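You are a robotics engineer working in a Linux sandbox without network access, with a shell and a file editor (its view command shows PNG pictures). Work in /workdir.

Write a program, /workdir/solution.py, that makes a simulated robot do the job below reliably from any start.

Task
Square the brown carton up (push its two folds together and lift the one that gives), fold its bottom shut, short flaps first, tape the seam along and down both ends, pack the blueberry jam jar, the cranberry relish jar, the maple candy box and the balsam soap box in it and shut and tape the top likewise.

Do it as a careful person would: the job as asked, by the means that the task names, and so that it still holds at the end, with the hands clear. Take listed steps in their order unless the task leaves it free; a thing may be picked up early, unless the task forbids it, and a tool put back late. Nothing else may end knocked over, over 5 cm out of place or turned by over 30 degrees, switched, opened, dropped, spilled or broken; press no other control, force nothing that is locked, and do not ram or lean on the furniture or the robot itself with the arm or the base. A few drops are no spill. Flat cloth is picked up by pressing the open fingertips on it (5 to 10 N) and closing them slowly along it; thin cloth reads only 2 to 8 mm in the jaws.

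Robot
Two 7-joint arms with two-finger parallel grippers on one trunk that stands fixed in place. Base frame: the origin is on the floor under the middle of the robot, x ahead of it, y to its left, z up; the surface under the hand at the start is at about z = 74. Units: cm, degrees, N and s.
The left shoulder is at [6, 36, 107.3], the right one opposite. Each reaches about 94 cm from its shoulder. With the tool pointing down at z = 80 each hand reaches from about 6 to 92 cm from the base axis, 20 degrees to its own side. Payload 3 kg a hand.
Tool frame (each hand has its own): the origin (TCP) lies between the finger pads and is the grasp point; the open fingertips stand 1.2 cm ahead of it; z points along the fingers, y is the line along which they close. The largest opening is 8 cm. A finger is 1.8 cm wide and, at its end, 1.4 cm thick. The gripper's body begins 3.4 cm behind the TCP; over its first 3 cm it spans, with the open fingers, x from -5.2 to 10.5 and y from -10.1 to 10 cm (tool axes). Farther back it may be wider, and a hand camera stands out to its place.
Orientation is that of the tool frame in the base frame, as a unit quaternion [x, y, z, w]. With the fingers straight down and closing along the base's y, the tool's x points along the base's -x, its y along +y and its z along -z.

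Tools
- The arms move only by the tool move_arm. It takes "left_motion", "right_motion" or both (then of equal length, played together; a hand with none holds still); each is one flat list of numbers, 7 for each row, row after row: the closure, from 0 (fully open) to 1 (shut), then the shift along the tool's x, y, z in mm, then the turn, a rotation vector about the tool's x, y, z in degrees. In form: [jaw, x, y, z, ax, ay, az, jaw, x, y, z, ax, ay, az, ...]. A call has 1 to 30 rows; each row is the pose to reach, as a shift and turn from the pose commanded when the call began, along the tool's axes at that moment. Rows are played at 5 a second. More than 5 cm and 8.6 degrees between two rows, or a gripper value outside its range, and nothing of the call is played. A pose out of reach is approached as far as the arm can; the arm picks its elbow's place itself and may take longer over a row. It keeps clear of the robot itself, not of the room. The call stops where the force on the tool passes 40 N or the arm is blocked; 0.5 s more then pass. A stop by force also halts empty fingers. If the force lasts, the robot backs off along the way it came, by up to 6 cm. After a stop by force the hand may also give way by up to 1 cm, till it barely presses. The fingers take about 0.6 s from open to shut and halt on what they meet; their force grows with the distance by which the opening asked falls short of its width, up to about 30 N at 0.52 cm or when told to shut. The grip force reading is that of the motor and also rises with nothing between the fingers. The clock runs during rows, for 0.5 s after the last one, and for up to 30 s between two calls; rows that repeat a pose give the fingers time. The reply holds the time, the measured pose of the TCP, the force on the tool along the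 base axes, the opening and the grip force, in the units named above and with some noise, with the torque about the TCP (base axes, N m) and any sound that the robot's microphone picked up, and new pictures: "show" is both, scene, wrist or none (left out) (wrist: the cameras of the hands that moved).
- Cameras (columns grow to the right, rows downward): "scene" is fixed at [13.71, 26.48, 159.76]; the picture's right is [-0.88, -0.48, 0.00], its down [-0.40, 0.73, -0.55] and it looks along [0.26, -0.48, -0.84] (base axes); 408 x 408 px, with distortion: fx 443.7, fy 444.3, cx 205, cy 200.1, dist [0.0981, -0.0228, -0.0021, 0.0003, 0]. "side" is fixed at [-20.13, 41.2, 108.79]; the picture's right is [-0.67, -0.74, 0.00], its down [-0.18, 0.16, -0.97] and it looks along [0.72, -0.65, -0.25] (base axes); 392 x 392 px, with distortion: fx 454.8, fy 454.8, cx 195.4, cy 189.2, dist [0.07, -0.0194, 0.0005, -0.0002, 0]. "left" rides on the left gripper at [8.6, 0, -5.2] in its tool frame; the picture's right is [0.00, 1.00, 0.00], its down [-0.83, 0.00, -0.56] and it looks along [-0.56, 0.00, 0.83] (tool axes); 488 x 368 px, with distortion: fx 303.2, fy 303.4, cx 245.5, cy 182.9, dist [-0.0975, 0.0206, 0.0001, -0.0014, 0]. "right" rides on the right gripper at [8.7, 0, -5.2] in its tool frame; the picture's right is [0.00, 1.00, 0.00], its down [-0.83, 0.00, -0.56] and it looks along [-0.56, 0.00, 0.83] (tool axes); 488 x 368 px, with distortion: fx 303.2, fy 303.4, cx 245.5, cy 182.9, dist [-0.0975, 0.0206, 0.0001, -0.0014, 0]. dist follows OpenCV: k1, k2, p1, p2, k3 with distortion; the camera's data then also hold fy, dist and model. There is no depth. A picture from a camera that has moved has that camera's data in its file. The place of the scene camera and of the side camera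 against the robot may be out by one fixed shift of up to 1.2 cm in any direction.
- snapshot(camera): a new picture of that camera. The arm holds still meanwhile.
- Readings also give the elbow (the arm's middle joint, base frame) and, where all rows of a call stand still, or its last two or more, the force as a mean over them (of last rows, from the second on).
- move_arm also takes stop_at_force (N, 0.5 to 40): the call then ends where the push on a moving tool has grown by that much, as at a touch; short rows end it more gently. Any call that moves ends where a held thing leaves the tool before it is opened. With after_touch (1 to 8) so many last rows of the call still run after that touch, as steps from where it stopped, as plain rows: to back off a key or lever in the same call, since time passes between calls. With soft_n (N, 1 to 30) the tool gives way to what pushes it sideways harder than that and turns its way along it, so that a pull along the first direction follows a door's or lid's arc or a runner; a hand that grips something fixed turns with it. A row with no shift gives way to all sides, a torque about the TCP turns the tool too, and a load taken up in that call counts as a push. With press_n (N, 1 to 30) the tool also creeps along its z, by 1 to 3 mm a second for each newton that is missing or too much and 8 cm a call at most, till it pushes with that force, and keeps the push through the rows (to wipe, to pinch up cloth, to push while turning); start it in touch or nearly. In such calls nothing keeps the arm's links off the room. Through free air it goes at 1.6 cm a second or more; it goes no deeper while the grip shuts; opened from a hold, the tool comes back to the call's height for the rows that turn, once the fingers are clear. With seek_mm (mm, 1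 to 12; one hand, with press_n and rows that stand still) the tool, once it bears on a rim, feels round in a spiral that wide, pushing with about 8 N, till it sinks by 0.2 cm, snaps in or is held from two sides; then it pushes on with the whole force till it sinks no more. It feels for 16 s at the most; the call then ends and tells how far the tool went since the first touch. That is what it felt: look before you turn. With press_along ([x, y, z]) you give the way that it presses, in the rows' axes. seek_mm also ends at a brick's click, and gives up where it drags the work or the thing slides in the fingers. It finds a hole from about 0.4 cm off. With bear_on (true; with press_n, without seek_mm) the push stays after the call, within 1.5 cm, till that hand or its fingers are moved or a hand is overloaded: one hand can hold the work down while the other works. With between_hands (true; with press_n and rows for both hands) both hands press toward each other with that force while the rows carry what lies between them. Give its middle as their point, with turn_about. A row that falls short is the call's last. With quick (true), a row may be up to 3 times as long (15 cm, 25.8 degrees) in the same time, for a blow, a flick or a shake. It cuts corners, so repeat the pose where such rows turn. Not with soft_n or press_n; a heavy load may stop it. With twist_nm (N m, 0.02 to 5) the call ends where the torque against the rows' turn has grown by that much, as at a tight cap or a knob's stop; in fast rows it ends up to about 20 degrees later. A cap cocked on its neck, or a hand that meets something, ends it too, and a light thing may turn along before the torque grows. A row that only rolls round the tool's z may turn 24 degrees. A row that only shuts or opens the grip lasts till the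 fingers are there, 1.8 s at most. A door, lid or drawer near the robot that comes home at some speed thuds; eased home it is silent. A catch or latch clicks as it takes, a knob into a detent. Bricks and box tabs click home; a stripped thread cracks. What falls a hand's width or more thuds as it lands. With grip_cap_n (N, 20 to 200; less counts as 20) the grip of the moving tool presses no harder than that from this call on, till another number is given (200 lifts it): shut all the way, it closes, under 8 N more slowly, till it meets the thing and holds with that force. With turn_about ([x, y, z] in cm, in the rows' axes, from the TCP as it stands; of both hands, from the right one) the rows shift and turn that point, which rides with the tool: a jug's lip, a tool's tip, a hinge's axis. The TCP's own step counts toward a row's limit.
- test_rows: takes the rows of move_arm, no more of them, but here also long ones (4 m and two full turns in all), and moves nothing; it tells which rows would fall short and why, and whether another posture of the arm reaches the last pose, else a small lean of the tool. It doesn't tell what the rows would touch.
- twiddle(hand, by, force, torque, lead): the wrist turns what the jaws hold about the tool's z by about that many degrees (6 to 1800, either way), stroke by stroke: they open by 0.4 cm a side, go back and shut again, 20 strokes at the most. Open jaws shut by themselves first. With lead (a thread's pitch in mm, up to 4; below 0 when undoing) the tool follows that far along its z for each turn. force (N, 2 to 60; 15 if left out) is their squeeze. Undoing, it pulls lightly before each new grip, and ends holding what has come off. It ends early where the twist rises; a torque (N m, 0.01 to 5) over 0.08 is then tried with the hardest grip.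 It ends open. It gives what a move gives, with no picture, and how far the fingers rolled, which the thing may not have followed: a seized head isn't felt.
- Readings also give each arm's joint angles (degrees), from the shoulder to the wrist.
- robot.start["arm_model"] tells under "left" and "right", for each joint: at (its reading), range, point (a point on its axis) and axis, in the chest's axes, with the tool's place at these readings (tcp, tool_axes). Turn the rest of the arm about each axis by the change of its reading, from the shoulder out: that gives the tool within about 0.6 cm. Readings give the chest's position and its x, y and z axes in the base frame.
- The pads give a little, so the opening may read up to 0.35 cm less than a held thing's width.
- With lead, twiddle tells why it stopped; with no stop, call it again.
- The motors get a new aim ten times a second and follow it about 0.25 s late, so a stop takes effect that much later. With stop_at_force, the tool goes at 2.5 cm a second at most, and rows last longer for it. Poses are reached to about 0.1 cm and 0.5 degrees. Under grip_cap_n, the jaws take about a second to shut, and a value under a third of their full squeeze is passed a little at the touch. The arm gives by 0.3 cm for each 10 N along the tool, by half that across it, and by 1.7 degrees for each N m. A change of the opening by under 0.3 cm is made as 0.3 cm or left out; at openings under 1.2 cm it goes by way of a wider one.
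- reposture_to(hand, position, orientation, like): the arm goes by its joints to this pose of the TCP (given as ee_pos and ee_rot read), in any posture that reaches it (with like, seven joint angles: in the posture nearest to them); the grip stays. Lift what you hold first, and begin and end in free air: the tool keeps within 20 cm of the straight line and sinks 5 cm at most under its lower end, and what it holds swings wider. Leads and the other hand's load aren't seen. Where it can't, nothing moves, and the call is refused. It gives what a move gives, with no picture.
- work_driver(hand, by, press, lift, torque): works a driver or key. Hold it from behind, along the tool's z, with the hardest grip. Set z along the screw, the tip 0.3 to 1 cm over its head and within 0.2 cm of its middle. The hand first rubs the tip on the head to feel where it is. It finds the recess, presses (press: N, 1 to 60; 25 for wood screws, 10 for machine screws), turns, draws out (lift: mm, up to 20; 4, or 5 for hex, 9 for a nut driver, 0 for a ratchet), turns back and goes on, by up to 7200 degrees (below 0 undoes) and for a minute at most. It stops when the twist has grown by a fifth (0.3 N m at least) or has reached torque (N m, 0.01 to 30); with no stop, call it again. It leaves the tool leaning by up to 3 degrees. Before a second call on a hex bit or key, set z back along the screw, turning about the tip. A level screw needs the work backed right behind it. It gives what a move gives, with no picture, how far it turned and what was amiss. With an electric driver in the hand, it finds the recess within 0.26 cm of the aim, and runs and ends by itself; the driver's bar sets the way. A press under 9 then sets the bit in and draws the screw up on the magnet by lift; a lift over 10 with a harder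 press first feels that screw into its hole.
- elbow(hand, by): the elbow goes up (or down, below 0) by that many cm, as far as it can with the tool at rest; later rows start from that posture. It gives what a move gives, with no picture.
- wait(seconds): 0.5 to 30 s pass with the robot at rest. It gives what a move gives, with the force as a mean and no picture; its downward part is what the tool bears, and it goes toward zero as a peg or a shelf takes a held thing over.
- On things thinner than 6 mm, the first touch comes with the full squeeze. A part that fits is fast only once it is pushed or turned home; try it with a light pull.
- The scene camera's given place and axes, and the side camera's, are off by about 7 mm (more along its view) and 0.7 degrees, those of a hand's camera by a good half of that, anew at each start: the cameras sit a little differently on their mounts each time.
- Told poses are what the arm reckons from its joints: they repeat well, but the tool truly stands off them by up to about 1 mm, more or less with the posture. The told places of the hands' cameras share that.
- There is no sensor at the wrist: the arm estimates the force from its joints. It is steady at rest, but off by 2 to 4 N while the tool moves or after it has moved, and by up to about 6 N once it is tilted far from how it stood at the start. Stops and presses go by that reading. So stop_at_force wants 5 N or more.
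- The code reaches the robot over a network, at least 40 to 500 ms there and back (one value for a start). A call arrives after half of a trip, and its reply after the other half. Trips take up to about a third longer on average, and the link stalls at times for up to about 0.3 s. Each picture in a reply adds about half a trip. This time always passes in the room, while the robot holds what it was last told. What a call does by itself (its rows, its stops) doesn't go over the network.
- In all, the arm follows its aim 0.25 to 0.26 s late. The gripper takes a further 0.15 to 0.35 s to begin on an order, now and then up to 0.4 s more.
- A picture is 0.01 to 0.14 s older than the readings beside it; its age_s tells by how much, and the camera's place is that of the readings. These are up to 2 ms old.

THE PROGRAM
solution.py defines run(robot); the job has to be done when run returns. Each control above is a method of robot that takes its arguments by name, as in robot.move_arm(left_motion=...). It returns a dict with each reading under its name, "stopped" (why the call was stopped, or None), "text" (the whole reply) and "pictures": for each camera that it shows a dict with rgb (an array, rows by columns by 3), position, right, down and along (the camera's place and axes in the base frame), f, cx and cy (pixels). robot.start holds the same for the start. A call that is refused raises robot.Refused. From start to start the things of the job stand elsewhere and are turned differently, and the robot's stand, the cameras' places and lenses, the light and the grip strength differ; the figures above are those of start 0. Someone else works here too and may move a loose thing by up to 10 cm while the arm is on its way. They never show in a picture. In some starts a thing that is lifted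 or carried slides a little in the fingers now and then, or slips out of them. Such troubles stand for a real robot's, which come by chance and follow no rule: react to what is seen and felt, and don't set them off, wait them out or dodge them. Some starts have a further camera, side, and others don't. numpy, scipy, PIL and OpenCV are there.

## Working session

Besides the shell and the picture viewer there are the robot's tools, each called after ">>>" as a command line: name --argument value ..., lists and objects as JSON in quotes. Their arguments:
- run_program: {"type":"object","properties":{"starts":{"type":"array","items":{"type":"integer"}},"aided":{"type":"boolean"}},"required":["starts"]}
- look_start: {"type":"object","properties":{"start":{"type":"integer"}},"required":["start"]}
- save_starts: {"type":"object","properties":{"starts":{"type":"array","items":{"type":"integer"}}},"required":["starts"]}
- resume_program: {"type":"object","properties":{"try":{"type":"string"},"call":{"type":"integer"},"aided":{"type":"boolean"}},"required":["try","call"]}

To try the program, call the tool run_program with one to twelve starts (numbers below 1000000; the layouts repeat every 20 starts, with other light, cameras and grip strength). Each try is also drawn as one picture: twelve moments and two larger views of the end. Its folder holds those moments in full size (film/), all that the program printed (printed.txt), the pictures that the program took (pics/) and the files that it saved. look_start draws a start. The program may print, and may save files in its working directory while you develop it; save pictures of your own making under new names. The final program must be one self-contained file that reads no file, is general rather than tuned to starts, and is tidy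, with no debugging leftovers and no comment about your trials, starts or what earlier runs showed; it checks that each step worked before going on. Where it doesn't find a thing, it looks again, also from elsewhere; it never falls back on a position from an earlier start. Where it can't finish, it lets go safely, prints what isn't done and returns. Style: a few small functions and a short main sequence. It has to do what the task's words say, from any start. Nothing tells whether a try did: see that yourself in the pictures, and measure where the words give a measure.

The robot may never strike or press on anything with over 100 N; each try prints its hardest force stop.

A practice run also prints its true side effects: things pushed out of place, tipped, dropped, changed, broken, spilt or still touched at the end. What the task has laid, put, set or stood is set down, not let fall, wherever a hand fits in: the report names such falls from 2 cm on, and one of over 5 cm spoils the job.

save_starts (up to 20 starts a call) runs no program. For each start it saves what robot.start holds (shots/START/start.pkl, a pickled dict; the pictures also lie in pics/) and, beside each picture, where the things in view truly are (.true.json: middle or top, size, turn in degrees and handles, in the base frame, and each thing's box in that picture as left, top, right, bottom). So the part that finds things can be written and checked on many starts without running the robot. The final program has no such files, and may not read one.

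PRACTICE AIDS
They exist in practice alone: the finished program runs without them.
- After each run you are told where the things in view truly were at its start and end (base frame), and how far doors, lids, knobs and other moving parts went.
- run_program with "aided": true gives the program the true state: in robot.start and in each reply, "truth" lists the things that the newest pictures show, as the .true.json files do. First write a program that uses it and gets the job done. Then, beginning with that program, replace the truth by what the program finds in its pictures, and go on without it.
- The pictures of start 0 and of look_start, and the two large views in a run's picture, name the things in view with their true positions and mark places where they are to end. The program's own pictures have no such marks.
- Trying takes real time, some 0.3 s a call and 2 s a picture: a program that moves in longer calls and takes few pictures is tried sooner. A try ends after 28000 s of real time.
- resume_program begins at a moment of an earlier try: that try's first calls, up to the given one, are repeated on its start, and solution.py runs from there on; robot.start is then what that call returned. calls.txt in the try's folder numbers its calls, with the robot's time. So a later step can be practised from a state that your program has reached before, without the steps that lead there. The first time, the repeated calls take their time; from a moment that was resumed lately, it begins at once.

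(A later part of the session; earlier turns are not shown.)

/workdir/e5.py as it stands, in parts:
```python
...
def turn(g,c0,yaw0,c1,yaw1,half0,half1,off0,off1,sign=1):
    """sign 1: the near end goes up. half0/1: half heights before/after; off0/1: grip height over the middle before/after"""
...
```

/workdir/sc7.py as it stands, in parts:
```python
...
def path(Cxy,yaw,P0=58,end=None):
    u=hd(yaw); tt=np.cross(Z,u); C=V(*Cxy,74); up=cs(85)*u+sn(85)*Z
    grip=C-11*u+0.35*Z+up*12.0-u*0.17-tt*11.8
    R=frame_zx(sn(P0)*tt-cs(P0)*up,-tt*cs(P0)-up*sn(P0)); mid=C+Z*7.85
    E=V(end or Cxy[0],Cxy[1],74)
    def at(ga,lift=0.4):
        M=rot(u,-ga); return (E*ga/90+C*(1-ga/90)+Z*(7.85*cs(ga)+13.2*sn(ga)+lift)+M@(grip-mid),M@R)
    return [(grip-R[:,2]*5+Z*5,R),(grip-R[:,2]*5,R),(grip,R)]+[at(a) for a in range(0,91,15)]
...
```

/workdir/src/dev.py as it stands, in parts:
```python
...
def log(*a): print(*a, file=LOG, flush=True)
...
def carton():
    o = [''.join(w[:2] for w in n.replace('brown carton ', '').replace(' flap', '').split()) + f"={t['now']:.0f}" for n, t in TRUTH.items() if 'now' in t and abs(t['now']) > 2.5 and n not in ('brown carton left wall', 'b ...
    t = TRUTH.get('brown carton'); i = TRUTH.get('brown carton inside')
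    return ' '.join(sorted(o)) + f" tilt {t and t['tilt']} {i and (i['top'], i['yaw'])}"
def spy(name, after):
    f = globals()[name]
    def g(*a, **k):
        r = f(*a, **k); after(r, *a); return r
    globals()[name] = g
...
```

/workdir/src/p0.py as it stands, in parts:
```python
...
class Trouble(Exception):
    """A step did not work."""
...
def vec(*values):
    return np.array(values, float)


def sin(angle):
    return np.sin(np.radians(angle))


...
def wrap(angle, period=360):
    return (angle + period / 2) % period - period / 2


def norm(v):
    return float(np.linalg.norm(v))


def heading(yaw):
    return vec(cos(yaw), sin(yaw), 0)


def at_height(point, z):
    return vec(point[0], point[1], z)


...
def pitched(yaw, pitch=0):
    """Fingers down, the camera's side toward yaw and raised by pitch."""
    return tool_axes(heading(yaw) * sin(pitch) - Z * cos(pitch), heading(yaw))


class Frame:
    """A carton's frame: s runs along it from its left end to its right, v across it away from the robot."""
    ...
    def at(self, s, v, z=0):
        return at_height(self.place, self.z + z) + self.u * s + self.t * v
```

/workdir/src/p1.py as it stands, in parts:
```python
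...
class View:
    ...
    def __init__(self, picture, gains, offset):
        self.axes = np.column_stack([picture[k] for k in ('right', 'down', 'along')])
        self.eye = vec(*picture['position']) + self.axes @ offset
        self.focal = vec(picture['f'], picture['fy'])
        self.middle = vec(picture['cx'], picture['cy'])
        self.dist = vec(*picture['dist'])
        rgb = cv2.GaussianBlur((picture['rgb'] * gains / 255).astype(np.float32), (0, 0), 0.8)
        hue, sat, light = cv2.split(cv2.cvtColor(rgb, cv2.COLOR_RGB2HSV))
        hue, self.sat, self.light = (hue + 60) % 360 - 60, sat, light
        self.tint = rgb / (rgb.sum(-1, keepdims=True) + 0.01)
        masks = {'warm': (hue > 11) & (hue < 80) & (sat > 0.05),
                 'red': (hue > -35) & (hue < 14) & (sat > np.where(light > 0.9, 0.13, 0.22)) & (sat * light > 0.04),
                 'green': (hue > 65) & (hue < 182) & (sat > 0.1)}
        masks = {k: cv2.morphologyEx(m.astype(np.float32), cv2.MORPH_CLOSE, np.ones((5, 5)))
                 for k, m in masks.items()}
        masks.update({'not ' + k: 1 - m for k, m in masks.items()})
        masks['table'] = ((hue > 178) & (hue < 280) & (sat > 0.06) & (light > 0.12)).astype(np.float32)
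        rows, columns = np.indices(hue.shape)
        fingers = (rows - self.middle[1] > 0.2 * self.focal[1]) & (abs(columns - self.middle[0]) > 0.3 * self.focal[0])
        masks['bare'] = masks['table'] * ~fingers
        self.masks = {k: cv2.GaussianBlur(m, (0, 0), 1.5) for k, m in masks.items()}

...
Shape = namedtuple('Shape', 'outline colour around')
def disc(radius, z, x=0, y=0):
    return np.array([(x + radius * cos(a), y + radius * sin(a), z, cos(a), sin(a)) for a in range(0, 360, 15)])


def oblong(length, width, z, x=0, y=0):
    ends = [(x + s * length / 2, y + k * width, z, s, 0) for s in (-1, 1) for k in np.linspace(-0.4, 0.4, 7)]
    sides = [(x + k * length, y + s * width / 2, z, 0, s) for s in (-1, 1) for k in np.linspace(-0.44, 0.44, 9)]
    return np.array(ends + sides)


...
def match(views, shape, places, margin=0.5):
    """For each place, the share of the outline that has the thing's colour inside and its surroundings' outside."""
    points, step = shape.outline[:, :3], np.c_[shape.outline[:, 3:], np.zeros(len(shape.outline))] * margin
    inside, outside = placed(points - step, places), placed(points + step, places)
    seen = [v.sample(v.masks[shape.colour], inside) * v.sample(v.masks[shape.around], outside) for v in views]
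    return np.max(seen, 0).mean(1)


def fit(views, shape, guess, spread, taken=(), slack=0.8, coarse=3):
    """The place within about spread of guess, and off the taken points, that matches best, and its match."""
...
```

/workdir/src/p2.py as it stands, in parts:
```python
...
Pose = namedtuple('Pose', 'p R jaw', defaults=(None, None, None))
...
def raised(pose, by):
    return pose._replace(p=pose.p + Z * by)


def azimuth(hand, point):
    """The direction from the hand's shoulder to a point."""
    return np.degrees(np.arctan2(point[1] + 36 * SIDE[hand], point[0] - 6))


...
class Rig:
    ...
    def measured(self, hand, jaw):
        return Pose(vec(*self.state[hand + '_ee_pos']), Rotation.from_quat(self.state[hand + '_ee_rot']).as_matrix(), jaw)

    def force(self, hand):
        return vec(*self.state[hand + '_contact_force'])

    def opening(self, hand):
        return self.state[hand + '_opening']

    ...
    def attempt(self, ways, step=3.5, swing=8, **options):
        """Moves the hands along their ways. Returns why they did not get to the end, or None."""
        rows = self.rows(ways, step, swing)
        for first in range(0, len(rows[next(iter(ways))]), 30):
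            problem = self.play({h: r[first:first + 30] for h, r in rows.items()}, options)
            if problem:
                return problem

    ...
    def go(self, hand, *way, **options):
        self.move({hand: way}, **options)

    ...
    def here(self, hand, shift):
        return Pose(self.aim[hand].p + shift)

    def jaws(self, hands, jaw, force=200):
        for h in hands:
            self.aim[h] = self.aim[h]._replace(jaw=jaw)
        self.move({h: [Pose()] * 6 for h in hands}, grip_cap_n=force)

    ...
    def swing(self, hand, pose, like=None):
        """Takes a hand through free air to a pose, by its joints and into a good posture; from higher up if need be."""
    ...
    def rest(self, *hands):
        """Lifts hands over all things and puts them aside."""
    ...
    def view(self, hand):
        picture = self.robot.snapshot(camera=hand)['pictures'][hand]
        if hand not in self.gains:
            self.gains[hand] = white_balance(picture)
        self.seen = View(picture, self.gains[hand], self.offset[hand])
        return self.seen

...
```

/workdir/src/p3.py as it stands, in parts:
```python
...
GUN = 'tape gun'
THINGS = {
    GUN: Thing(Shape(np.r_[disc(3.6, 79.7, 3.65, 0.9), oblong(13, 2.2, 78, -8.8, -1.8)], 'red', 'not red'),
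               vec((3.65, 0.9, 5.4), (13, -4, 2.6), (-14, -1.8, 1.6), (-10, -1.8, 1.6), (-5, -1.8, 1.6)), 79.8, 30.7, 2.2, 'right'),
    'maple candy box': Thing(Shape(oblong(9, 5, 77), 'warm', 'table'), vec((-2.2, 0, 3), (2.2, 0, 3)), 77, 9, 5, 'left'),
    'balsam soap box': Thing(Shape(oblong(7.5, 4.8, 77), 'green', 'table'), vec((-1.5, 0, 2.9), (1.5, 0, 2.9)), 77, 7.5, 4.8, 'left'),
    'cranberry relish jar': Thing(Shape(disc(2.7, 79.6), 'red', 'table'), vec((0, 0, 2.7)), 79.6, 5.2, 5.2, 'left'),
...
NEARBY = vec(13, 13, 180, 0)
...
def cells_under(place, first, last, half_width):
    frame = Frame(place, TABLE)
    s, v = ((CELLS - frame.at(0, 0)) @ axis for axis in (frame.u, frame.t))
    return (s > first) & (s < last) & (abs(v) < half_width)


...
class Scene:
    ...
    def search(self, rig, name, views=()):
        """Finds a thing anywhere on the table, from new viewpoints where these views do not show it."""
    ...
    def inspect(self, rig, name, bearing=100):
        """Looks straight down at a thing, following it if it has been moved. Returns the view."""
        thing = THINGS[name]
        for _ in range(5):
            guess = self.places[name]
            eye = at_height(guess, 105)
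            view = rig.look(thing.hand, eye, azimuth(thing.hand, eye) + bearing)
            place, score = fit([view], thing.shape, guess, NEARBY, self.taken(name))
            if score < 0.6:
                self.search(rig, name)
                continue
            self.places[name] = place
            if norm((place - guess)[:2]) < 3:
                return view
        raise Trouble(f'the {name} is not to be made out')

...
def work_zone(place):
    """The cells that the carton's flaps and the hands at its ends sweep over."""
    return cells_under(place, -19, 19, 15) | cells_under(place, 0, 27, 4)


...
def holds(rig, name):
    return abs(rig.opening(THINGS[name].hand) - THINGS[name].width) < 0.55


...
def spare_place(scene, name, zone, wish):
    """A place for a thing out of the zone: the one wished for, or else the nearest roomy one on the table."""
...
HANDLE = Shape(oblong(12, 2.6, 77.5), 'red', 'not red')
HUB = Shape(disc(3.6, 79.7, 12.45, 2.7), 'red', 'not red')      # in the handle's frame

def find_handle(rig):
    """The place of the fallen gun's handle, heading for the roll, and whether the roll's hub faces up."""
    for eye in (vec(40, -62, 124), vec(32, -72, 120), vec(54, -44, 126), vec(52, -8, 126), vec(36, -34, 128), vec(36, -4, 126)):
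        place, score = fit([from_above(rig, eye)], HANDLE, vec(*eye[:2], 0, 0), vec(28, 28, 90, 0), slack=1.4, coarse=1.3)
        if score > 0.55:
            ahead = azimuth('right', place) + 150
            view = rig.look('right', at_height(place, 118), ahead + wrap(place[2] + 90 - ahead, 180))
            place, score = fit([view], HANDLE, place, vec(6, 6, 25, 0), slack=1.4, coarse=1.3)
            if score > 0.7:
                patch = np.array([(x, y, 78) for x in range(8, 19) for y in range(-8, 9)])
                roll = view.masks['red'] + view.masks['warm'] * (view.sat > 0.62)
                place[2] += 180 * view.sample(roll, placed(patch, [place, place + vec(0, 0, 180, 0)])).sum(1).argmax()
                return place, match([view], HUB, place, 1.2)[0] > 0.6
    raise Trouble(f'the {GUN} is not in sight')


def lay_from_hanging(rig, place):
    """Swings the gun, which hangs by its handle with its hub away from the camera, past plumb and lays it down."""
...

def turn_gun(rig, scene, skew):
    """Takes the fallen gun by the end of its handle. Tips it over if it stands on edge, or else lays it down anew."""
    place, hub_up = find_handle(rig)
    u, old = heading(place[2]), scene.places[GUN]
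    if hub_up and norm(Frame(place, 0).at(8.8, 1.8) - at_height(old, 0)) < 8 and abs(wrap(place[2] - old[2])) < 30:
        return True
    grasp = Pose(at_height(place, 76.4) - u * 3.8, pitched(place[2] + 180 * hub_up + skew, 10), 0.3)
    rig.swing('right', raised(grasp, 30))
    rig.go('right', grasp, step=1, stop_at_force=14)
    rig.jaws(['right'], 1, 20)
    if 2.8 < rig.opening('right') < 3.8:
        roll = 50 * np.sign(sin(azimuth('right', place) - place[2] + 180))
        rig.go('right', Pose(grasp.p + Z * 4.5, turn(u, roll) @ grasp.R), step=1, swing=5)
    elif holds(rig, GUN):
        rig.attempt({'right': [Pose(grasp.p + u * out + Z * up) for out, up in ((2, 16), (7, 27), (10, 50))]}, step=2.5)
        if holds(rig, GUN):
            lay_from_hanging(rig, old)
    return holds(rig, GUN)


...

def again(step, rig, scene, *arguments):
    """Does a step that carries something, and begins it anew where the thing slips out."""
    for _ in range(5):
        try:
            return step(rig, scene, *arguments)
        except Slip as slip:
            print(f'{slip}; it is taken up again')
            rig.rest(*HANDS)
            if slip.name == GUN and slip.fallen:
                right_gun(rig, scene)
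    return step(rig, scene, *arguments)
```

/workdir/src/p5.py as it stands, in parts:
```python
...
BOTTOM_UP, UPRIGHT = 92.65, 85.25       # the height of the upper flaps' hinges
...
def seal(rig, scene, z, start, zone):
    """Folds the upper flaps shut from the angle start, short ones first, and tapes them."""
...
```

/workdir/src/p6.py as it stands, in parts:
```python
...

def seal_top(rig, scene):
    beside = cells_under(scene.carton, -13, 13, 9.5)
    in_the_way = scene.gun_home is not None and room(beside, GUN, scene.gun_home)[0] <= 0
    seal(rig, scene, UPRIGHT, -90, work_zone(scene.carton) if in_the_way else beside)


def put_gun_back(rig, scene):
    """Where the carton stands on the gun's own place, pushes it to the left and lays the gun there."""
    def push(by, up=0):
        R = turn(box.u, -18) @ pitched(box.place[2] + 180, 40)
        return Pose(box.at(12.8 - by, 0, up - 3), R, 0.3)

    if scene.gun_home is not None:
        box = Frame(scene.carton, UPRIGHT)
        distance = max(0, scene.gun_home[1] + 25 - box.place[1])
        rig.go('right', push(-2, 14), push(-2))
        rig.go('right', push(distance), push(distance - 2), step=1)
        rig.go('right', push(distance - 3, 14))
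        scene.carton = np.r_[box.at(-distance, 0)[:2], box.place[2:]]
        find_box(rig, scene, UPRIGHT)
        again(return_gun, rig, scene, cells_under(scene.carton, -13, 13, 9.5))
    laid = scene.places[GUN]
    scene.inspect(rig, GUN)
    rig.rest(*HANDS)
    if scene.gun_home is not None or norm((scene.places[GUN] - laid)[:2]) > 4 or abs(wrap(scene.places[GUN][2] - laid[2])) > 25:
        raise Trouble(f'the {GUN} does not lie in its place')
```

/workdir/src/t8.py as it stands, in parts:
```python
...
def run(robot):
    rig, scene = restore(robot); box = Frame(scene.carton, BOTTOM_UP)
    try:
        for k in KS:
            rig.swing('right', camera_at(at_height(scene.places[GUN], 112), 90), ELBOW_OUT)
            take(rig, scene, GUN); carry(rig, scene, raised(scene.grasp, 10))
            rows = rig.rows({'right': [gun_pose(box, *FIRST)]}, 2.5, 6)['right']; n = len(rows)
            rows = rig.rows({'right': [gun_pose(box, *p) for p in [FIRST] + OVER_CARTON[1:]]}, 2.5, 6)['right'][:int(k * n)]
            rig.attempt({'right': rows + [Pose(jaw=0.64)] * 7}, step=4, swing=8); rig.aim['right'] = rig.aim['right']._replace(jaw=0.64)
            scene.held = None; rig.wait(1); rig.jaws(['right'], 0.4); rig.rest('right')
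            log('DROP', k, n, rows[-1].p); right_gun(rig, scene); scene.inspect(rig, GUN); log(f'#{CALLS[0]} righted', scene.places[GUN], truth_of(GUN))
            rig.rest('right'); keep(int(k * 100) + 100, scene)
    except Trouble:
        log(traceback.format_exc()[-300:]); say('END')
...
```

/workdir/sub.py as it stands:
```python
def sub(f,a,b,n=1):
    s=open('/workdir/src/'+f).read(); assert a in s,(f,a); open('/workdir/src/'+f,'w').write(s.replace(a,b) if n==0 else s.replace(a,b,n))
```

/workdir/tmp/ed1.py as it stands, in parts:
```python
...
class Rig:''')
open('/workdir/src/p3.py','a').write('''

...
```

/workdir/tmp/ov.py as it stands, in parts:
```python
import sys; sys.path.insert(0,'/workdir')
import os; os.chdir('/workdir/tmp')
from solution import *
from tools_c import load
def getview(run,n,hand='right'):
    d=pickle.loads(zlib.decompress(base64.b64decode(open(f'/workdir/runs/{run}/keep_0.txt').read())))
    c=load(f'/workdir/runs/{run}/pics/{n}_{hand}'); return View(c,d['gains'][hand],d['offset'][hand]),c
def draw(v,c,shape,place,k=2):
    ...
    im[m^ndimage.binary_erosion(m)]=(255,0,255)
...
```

View /workdir/tmp/a.png

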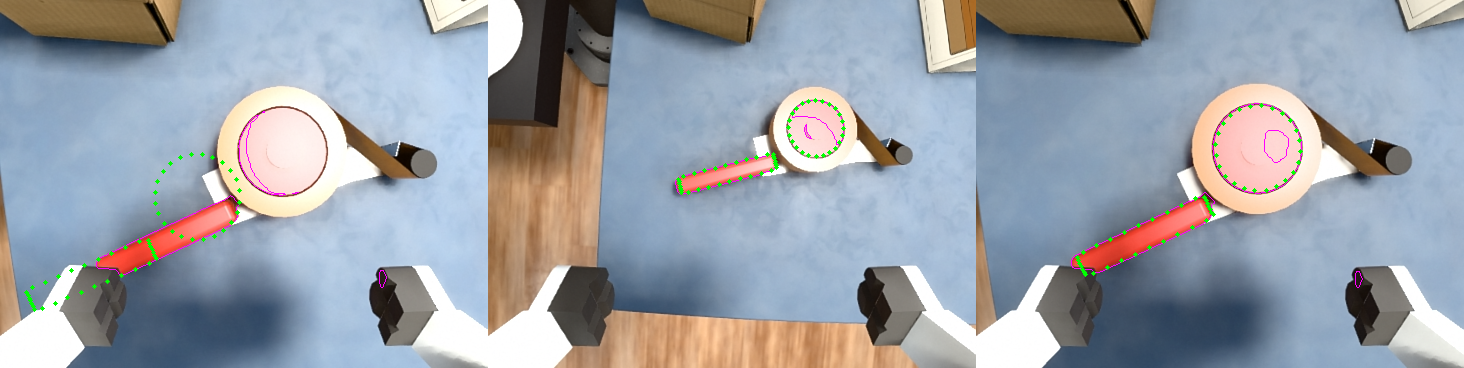

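```bash
cd /workdir; for d in runs/*/pics shots/*/pics; do n=$(ls $d/*right.png 2>/dev/null | wc -l); m=$(ls $d/*right.json 2>/dev/null | wc -l); [ $n -gt 0 ] && echo -n "$d:$n/$m "; done | cut -c1-1500; cd tmp; cat > f2.py <<'E'
from ov import *
import glob
NEW=Shape(np.r_[disc(5.35, 79.5, 3.65, 0.9)[2:13], np.delete(oblong(10, 2.4, 77.3, -10.3, -1.8), range(7, 14), 0)], 'not table', 'table')
out=[]
for f in sorted(glob.glob('/workdir/runs/066_start137/pics/*right.png'))[:9]:
    n=f.split('/')[-1][:3]; v,c=getview('066_start137',n); v.masks['not table']=1-v.masks['table']; q=vec(53.09,-51.02,17.75,0)
    p,s=fit([v],NEW,vec(53,-52,0,0),NEARBY); p0,s0=fit([v],THINGS[GUN].shape,vec(53,-52,0,0),NEARBY)
    print(n,p,round(s,2),match([v],NEW,q),'| old',p0,round(s0,2),match([v],THINGS[GUN].shape,q)); out.append(draw(v,c,NEW,q if v.eye[2]<95 else p,1))
cv2.imwrite('a.png',cv2.resize(np.vstack([np.hstack(out[i:i+3]) for i in (0,3,6)]),None,fx=.8,fy=.8))
E
echo; python3 f2.py
```

```text
runs/065_start137/pics:6/6 runs/066_start137/pics:17/17 shots/0/pics:1/1 shots/1/pics:1/1 shots/10/pics:1/1 shots/11/pics:1/1 shots/12/pics:1/1 shots/13/pics:1/1 shots/14/pics:1/1 shots/15/pics:1/1 shots/16/pics:1/1 shots/17/pics:1/1 shots/18/pics:1/1 shots/19/pics:1/1 shots/2/pics:1/1 shots/3/pics:1/1 shots/4/pics:1/1 shots/5/pics:1/1 shots/6/pics:1/1 shots/7/pics:1/1 shots/8/pics:1/1 shots/9/pics:1/1 

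220 [ 52.51 -51.05  20.2    0.  ] 0.87 [0.54] | old [ 53.07 -51.27  17.45   0.  ] 0.98 [0.78]
223 [ 52.86 -50.89  19.25   0.  ] 0.79 [0.74] | old [ 53.27 -50.66  20.     0.  ] 0.53 [0.49]
225 [ 52.45 -51.    18.86   0.  ] 0.97 [0.72] | old [ 52.99 -50.9   18.84   0.  ] 0.67 [0.61]
227 [ 52.87 -50.9   19.14   0.  ] 0.79 [0.74] | old [ 45.33 -53.82  15.96   0.  ] 0.25 [0.49]
229 [ 52.45 -51.03  18.64   0.  ] 0.97 [0.72] | old [ 53.08 -50.95  18.15   0.  ] 0.76 [0.7]
231 [ 52.81 -50.86  19.48   0.  ] 0.78 [0.73] | old [ 53.06 -51.02  17.77   0.  ] 0.95 [0.87]
233 [  64.46  -52.47 -180.84    0.  ] 0.47 [0.31] | old [ 52.84 -51.09  19.35   0.  ] 0.72 [0.6]
245 [ 45.07 -40.71 104.63   0.  ] 0.51 [0.02] | old [ 44.85 -41.   126.65   0.  ] 0.35 [0.02]
247 [ 44.8  -38.67 102.58   0.  ] 0.46 [0.] | old [ 45.04 -40.07 115.23   0.  ] 0.39 [0.]
```

View /workdir/tmp/a.png

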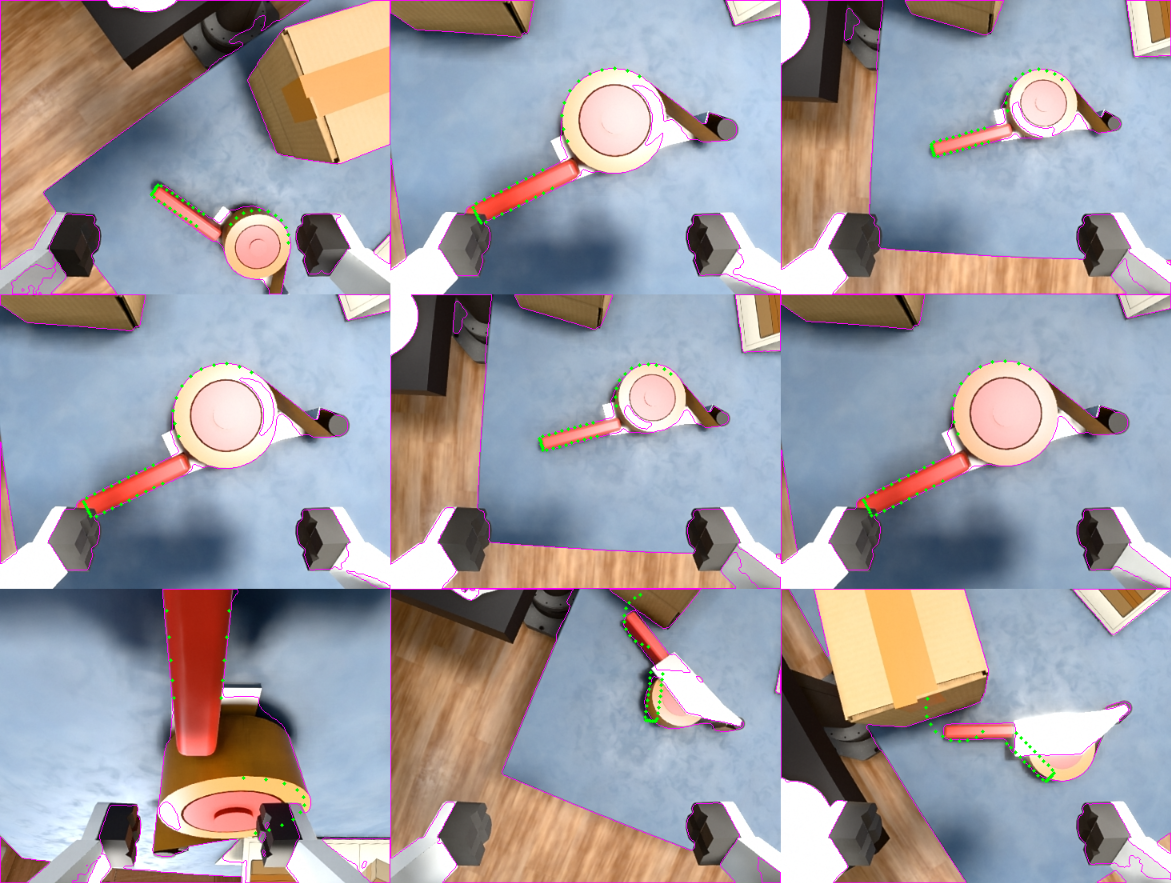

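```bash
cd /workdir; python3 - <<'E'
import sys; sys.path.insert(0,'/workdir')
from sub import sub
sub('p1.py',"""        masks.update({'not ' + k: 1 - m for k, m in masks.items()})
        masks['table'] = ((hue > 178) & (hue < 280) & (sat > 0.06) & (light > 0.12)).astype(np.float32)
""","""        masks['table'] = ((hue > 178) & (hue < 280) & (sat > 0.06) & (light > 0.12)).astype(np.float32)
        masks.update({'not ' + k: 1 - m for k, m in masks.items()})
""")
sub('p3.py','''        """Looks straight down at a thing, following it if it has been moved. Returns the view."""
        thing = THINGS[name]
        for _ in range(5):
            guess = self.places[name]
            eye = at_height(guess, 105)
''','''        """Looks straight down at a thing, following it if it has been moved. Returns the view."""
        thing, from_aside = THINGS[name], False
        for _ in range(6):
            guess = self.places[name]
            eye = Frame(guess, 105).at(-8 * from_aside, -3 * from_aside)
''')
sub('p3.py','''                self.search(rig, name)
                continue
''','''                from_aside = name == GUN and not from_aside     # glare can bleach its hub
                if not from_aside:
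                    self.search(rig, name)
                continue
''')
s=open('/workdir/src/p3.py').read()
a=s.index("def turn_gun("); b=s.index("def again(")
s=s[:a]+'''def draw_clear(rig, scene, place):
    """If the fallen gun lies too near the carton for a grip, presses on its roll and draws it away. Tells whether it did."""
    lies = np.r_[Frame(place, 0).at(8.8, 0)[:2], place[2:]]
    shift = at_height(spare_place(scene, GUN, cells_under(scene.carton, -23, 23, 19), lies) - lies, 0)
    if norm(shift) > 3:
        roll = Frame(place, 78.5).at(12, 0)
        rig.swing('right', Pose(roll + Z * 30, pitched(scene.carton[2] + 20, -8)))
        rig.attempt({'right': [Pose(roll, jaw=0.9)]}, step=1, stop_at_force=8)
        rig.go('right', *[Pose()] * 6, rig.here('right', shift), step=1, press_n=18)
    return norm(shift) > 3


def turn_gun(rig, scene, place, hub_up):
    """Takes the fallen gun by the end of its handle. Tips it over if it stands on edge, or else lays it down anew."""
    u = heading(place[2])
    grasp = Pose(at_height(place, 76.4) - u * 3.8, pitched(place[2] + 180 * hub_up, 10), 0.3)
    rig.swing('right', raised(grasp, 30))
    rig.go('right', grasp, step=1, stop_at_force=14)
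    rig.jaws(['right'], 1, 20)
    if 2.8 < rig.opening('right') < 3.8:
        roll = 50 * np.sign(sin(azimuth('right', place) - place[2] + 180))
        rig.go('right', Pose(grasp.p + Z * 4.5, turn(u, roll) @ grasp.R), step=1, swing=5)
    elif holds(rig, GUN):
        rig.attempt({'right': [Pose(grasp.p + u * out + Z * up) for out, up in ((2, 16), (7, 27), (10, 50))]}, step=2.5)
        if holds(rig, GUN):
            lay_from_hanging(rig, scene.places[GUN])


def right_gun(rig, scene):
    """Lays the fallen gun, hub up, about where it was taken from."""
    old = scene.places[GUN]
    for skew in (0, 0, 0, 12, -12, 0, 0):
        with suppress(Trouble):
            place, hub_up = find_handle(rig)
            if hub_up and norm(Frame(place, 0).at(8.8, 1.8) - at_height(old, 0)) < 8 and abs(wrap(place[2] - old[2])) < 30:
                return
            if not draw_clear(rig, scene, place):
                turn_gun(rig, scene, place, hub_up, skew)
        if holds(rig, GUN):
            rig.attempt({'right': [Pose(at_height(rig.aim['right'].p, 76.6))]}, step=1, stop_at_force=9)
        rig.jaws(['right'], 0.3)
        rig.rest('right')
    raise Trouble(f'the {GUN} cannot be taken up again')


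'''+s[b:]
s=s.replace("def turn_gun(rig, scene, place, hub_up):","def turn_gun(rig, scene, place, hub_up, skew):").replace("pitched(place[2] + 180 * hub_up, 10)","pitched(place[2] + 180 * hub_up + skew, 10)")
s=s.replace("HUB = Shape(disc(3.6, 79.7, 12.45, 2.7), 'red', 'not red')      # in the handle's frame","RIM = Shape(disc(5.35, 79.5, 12.45, 2.7)[2:9], 'not table', 'table')        # of the roll, hub up, in the handle's frame")
s=s.replace("match([view], HUB, place, 1.2)[0] > 0.6","match([view], RIM, place, 1.5)[0] > 0.5")
s=s.replace("""                right_gun(rig, scene)
""","""                right_gun(rig, scene)
                rig.rest('right')
""")
open('/workdir/src/p3.py','w').write(s)
s=open('/workdir/src/p6.py').read()
a=s.index("def seal_top("); b=s.index("def put_gun_back(")
s=s[:a]+'''def overlap(scene):
    """How far the carton stands in the way of a hand that lays the gun in its own place."""
    return 0 if scene.gun_home is None else scene.gun_home[1] + 25 - scene.carton[1]


def seal_top(rig, scene):
    seal(rig, scene, UPRIGHT, -90, work_zone(scene.carton) if overlap(scene) > 2 else cells_under(scene.carton, -13, 13, 9.5))


'''+s[b:]
s=s.replace("distance = max(0, scene.gun_home[1] + 25 - box.place[1])","distance = max(0, overlap(scene))")
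open('/workdir/src/p6.py','w').write(s)
E
cat >> src/t8.py <<'E'
spy('draw_clear', lambda r, rig, *a: log(f'#{CALLS[0]} drawn', r, rig.force('right'), rig.measured('right', 0).p, rig.aim['right'].p))
E
./mkt.sh t8.py runs/064_start137/keep_4.txt; echo ok
```

```text
ok
```

>>> resume_program --try "064_start137" --call 181 --aided true

```text
start 137: the program ran to its end; ended at 967 s after 200 calls; force stops 4, the hardest at 53 N; side effects: none; picture: runs/067_start137/film.png
truly, at the start (base frame, cm): brown carton middle [50.9, -10.3, 74.2], turned -104.0 degrees; blueberry jam jar middle [52.6, 10.0, 76.8], turned -164.0 degrees; brown carton inside top [46.1, -9.2, 81.8], turned -104.0 degrees; cranberry relish jar middle [59.3, 26.6, 76.8], turned -134.0 degrees; maple candy box middle [40.5, 9.2, 75.5], turned -102.0 degrees; balsam soap box middle [44.3, 22.0, 75.5], turned 72.0 degrees; carton leaflet middle [80.8, -16.0, 87.3], turned -81.0 degrees; brown carton front top flap middle [60.1, -12.5, 74.2], turned to 0.0 degrees (shut 90.0, open 0.0); brown carton back top flap middle [56.6, -27.1, 75.1], turned to 0.0 degrees (shut 90.0, open 0.0); brown carton left top flap middle [60.5, -9.0, 74.8], turned to 0.0 degrees (shut 90.0, open 0.0); brown carton right top flap middle [55.4, -30.4, 74.4], turned to -0.0 degrees (shut 90.0, open 0.0); brown carton left wall middle [51.8, -6.9, 74.8], turned to 2.0 degrees (shut 90.0, open 0.0); brown carton back wall middle [47.4, -24.9, 75.1], turned to 178.0 degrees (shut 90.0, open 0.0); brown carton right wall middle [46.6, -28.4, 74.4], turned to 2.0 degrees (shut 90.0, open 0.0); brown carton left bottom flap middle [43.0, -4.8, 74.8], turned to 0.0 degrees (shut 90.0, open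 0.0); brown carton front bottom flap middle [41.8, -8.1, 74.2], turned to 0.0 degrees (shut 90.0, open 0.0)
truly, at the end (base frame, cm): brown carton middle [48.6, -35.9, 89.5], turned -77.0 degrees; blueberry jam jar middle [53.0, 12.9, 76.8], turned -164.0 degrees; cranberry relish jar middle [59.3, 26.6, 76.8], turned -134.0 degrees; maple candy box middle [63.1, 8.0, 75.5], turned -101.0 degrees; balsam soap box middle [44.3, 22.0, 75.5], turned 72.0 degrees; brown carton front top flap middle [39.5, -37.9, 89.4], turned to 2.4 degrees (shut 90.0, open 0.0); brown carton right top flap middle [42.2, -48.4, 81.9], turned to 0.1 degrees (shut 90.0, open 0.0); brown carton right wall middle [51.0, -46.5, 81.8], turned to 92.3 degrees (shut 90.0, open 0.0); brown carton front bottom flap middle [54.1, -34.7, 85.7], turned to 90.3 degrees (shut 90.0, open 0.0); brown carton back bottom flap middle [53.9, -34.0, 78.0], turned to 90.3 degrees (shut 90.0, open 0.0); brown carton left bottom flap middle [51.8, -27.3, 81.7], turned to 93.2 degrees (shut 90.0, open 0.0); brown carton back top flap middle [39.3, -37.3, 74.2], turned to 1.1 degrees (shut 90.0, open 0.0); brown carton back wall middle [48.5, -35.3, 74.2], turned to 87.7 degrees (shut 90.0, open 0.0); brown carton left top flap middle [37.4, -26.6, 81.9], turned to 0.0 degrees (shut 90.0, open 0.0); brown carton left wall middle [46.1, -24.7, 81.9], turned to 92.3 degrees (shut 90.0, open 0.0)
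truly, parts that move: brown carton front top flap turns from 90 (shut) to 0 (open) degrees: 0 at the start, -0.3 to 9.2 on the way, 2.4 at the end; brown carton back top flap turns from 90 (shut) to 0 (open) degrees: 0 at the start, 0 to 1.6 on the way, 1.1 at the end; brown carton left top flap turns from 90 (shut) to 0 (open) degrees: 0 at the start, 0 to 0 on the way, 0 at the end; brown carton right top flap turns from 90 (shut) to 0 (open) degrees: -0 at the start, -0 to 0.3 on the way, 0.1 at the end; brown carton left wall turns from 90 (shut) to 0 (open) degrees: 2 at the start, 2 to 92.4 on the way, 92.3 at the end; brown carton back wall turns from 90 (shut) to 0 (open) degrees: 178 at the start, 87.6 to 178 on the way, 87.7 at the end; brown carton right wall turns from 90 (shut) to 0 (open) degrees: 2 at the start, 2 to 92.4 on the way, 92.3 at the end; brown carton left bottom flap turns from 90 (shut) to 0 (open) degrees: 0 at the start, 0 to 94.9 on the way, 93.2 at the end
```

```bash
cd /workdir; grep -v "~" runs/067_start137/log.txt | cut -c1-170
```

```text
#189 took tape gun [ 53.1  -51.02  17.98] ([52.8, -51.2, 79.0], 18.0, 0) o 2.2
  !191 move_arm in ['<module>', 'run'] heard: thud
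DROP 0.75 15 [ 51.02 -54.65 107.38]
#199 handle (array([ 43.31, -37.63, 145.42,   0.  ]), np.False_) 0.98 ([50.2, -44.4, 76.7], -34.0, 176)
  !201 move_arm in ['right_gun', 'draw_clear'] stopped in row 16 (right hand): the force on the tool changed by as much as was asked
      lim 201 right j4=174 draw_clear
#203 drawn True [-1.7 -0.2  1.7] [ 39.31 -57.06  85.93] [ 39.4  -58.24  94.19]
#210 handle (array([ 42.68, -38.06, -31.12,   0.  ]), np.False_) 0.98 ([50.1, -44.5, 76.7], -31.0, 176)
  !212 move_arm in ['right_gun', 'draw_clear'] stopped in row 30 (right hand): the force on the tool changed by as much as was asked
  !213 move_arm in ['right_gun', 'draw_clear'] stopped in row 9 (right hand): the force on the tool passed its limit at 40 N (the readings are from after the stop)
#220 handle (array([ 42.23, -39.2 , -31.79,   0.  ]), np.False_) 0.98 ([49.5, -45.7, 76.7], -31.0, 176)
  !222 move_arm in ['right_gun', 'draw_clear'] stopped in row 29 (right hand): the force on the tool changed by as much as was asked
  !223 move_arm in ['right_gun', 'draw_clear'] stopped in row 14 (right hand): the force on the tool passed its limit at 50 N (the readings are from after the stop)
#230 handle (array([ 40.95, -45.26, -32.74,   0.  ]), np.False_) 0.99 ([48.3, -51.9, 76.7], -32.0, 176)
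  !232 move_arm in ['right_gun', 'draw_clear'] stopped in row 29 (right hand): the force on the tool changed by as much as was asked
  !233 move_arm in ['right_gun', 'draw_clear'] stopped in row 10 (right hand): the force on the tool passed its limit at 40 N (the readings are from after the stop)
#240 handle (array([ 39.64, -47.55, -32.23,   0.  ]), np.False_) 0.99 ([46.9, -54.2, 76.7], -32.0, 176)
  !242 move_arm in ['right_gun', 'draw_clear'] stopped in row 29 (right hand): the force on the tool changed by as much as was asked
#243 drawn True [-0.5  5.8 22.4] [ 49.78 -57.34  81.15] [ 49.76 -57.51  81.16]
#250 handle (array([ 39.89, -50.89, -32.75,   0.  ]), np.False_) 0.98 ([47.1, -57.5, 76.7], -32.0, 176)
#250 drawn False [ 0.7 -2.7  3.1] [ 37.47 -54.57 108.83] [ 37.46 -54.55 108.85]
#258 laid 2.2 [-0.4  0.5  2.7]
#266 handle (array([ 46.08, -55.05,  17.86,   0.  ]), np.True_) 0.81 ([54.8, -50.4, 76.9], 18.0, 0)
#268 righted [ 54.95 -50.26  18.17   0.  ] ([54.8, -50.4, 76.9], 18.0, 0)
#270 KEEP 175 t=676
#278 took tape gun [ 55.12 -49.98  19.52] ([54.7, -50.1, 78.9], 20.0, 0) o 2.2
  !280 move_arm in ['<module>', 'run'] heard: thud
DROP 1.0 16 [ 51.62 -54.85 114.91]
#292 handle (array([ 61.38, -27.31, 103.66,   0.  ]), np.False_) 0.98 ([61.9, -37.0, 76.7], -76.0, 176)
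  !294 move_arm in ['right_gun', 'draw_clear'] stopped in row 16 (right hand): the force on the tool changed by as much as was asked
#296 drawn True [-0.8  4.3 24.2] [ 65.23 -41.59  86.79] [ 65.22 -42.92  94.18]
#307 handle (array([ 62.16, -26.79, -77.23,   0.  ]), np.False_) 0.98 ([62.6, -36.5, 76.7], -77.0, 176)
  !309 move_arm in ['right_gun', 'draw_clear'] stopped in row 24 (right hand): the force on the tool changed by as much as was asked
#310 drawn True [-1.5  0.7  2.7] [ 69.65 -45.51  81.75] [ 69.66 -46.17  86.35]
#321 handle (array([ 63.55, -26.17, -78.64,   0.  ]), np.False_) 0.98 ([63.6, -35.8, 76.7], -78.0, 176)
  !323 move_arm in ['right_gun', 'draw_clear'] stopped in row 29 (right hand): the force on the tool changed by as much as was asked
#324 drawn True [-2.2  5.  21.9] [ 68.84 -45.61  81.12] [ 68.65 -46.03  81.2 ]
  !330 move_arm in ['find_handle', 'look'] right hand out of reach, : row 11 (row 11: the arm is stretched; short by 3.8 cm and 6.0 degrees)
#331 handle (array([ 67.15, -33.57, -79.68,   0.  ]), np.False_) 0.99 ([67.1, -43.1, 76.9], -79.0, 180)
#331 drawn False [-0.8  0.6  1.2] [ 69.41 -34.31 109.21] [ 69.41 -34.31 109.21]
  !336 move_arm in ['right_gun', 'turn_gun'] stopped in row 6 (right hand): the held thing left the tool
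  !339 move_arm in ['turn_gun', 'lay_from_hanging'] stopped in row 28 (right hand): the force on the tool passed its limit at 53 N (the readings are from after the stop)
  !349 move_arm in ['find_handle', 'look'] right hand out of reach, : row 6 (row 6: the arm is stretched; short by 1.5 cm and 4.0 degrees)
#350 handle (array([ 70.48, -31.2 , -67.53,   0.  ]), np.False_) 0.99 ([72.8, -40.5, 76.7], -67.0, 175)
#350 drawn False [-1.5  0.5  1.8] [ 68.78 -34.73 111.22] [ 68.78 -34.73 111.22]
  !352 move_arm in ['right_gun', 'turn_gun'] stopped in row 28 (right hand): the force on the tool changed by as much as was asked
  !362 move_arm in ['find_handle', 'look'] right hand out of reach, : row 7 (row 7: the arm is stretched; short by 3.0 cm and 7.0 degrees)
#363 handle (array([ 70.71, -30.6 , -65.3 ,   0.  ]), np.False_) 0.99 ([73.0, -39.8, 76.7], -65.0, 176)
#363 drawn False [-1.7 -0.3  0.8] [ 68.58 -34.83 111.56] [ 68.58 -34.83 111.56]
  !365 move_arm in ['right_gun', 'turn_gun'] stopped in row 30 (right hand): the force on the tool changed by as much as was asked
  !375 move_arm in ['find_handle', 'look'] right hand out of reach, : row 6 (row 6: the arm is stretched; short by 0.4 cm and 1.0 degrees)
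#376 handle (array([ 71.19, -29.96, -64.2 ,   0.  ]), np.False_) 1.0 ([73.6, -39.2, 76.7], -64.0, 176)
#376 drawn False [-0.8  1.4  2.2] [ 68.44 -34.47 111.77] [ 68.44 -34.47 111.77]
  !378 move_arm in ['right_gun', 'turn_gun'] stopped in row 30 (right hand): the force on the tool changed by as much as was asked
e.inspect(rig, GUN); log(f'#{CALLS[0]} righted', scene.places[GUN], truth_of(GUN))
  File "solution.py", line 687, in right_gun
    raise Trouble(f'the {GUN} cannot be taken up again')
<run_path>.Trouble: the tape gun cannot be taken up again

#381 END t=967 | l [ 46.  22. 110.] F[ 1. -2. -1.] o8.0 [21, -23, -1, 138, -1, 65, 20] | r [ 46.  -56.  109.9] F[-0.  0.  2.] o5.7 [-1, -20, -23, 134, -9, 65, -20]
```

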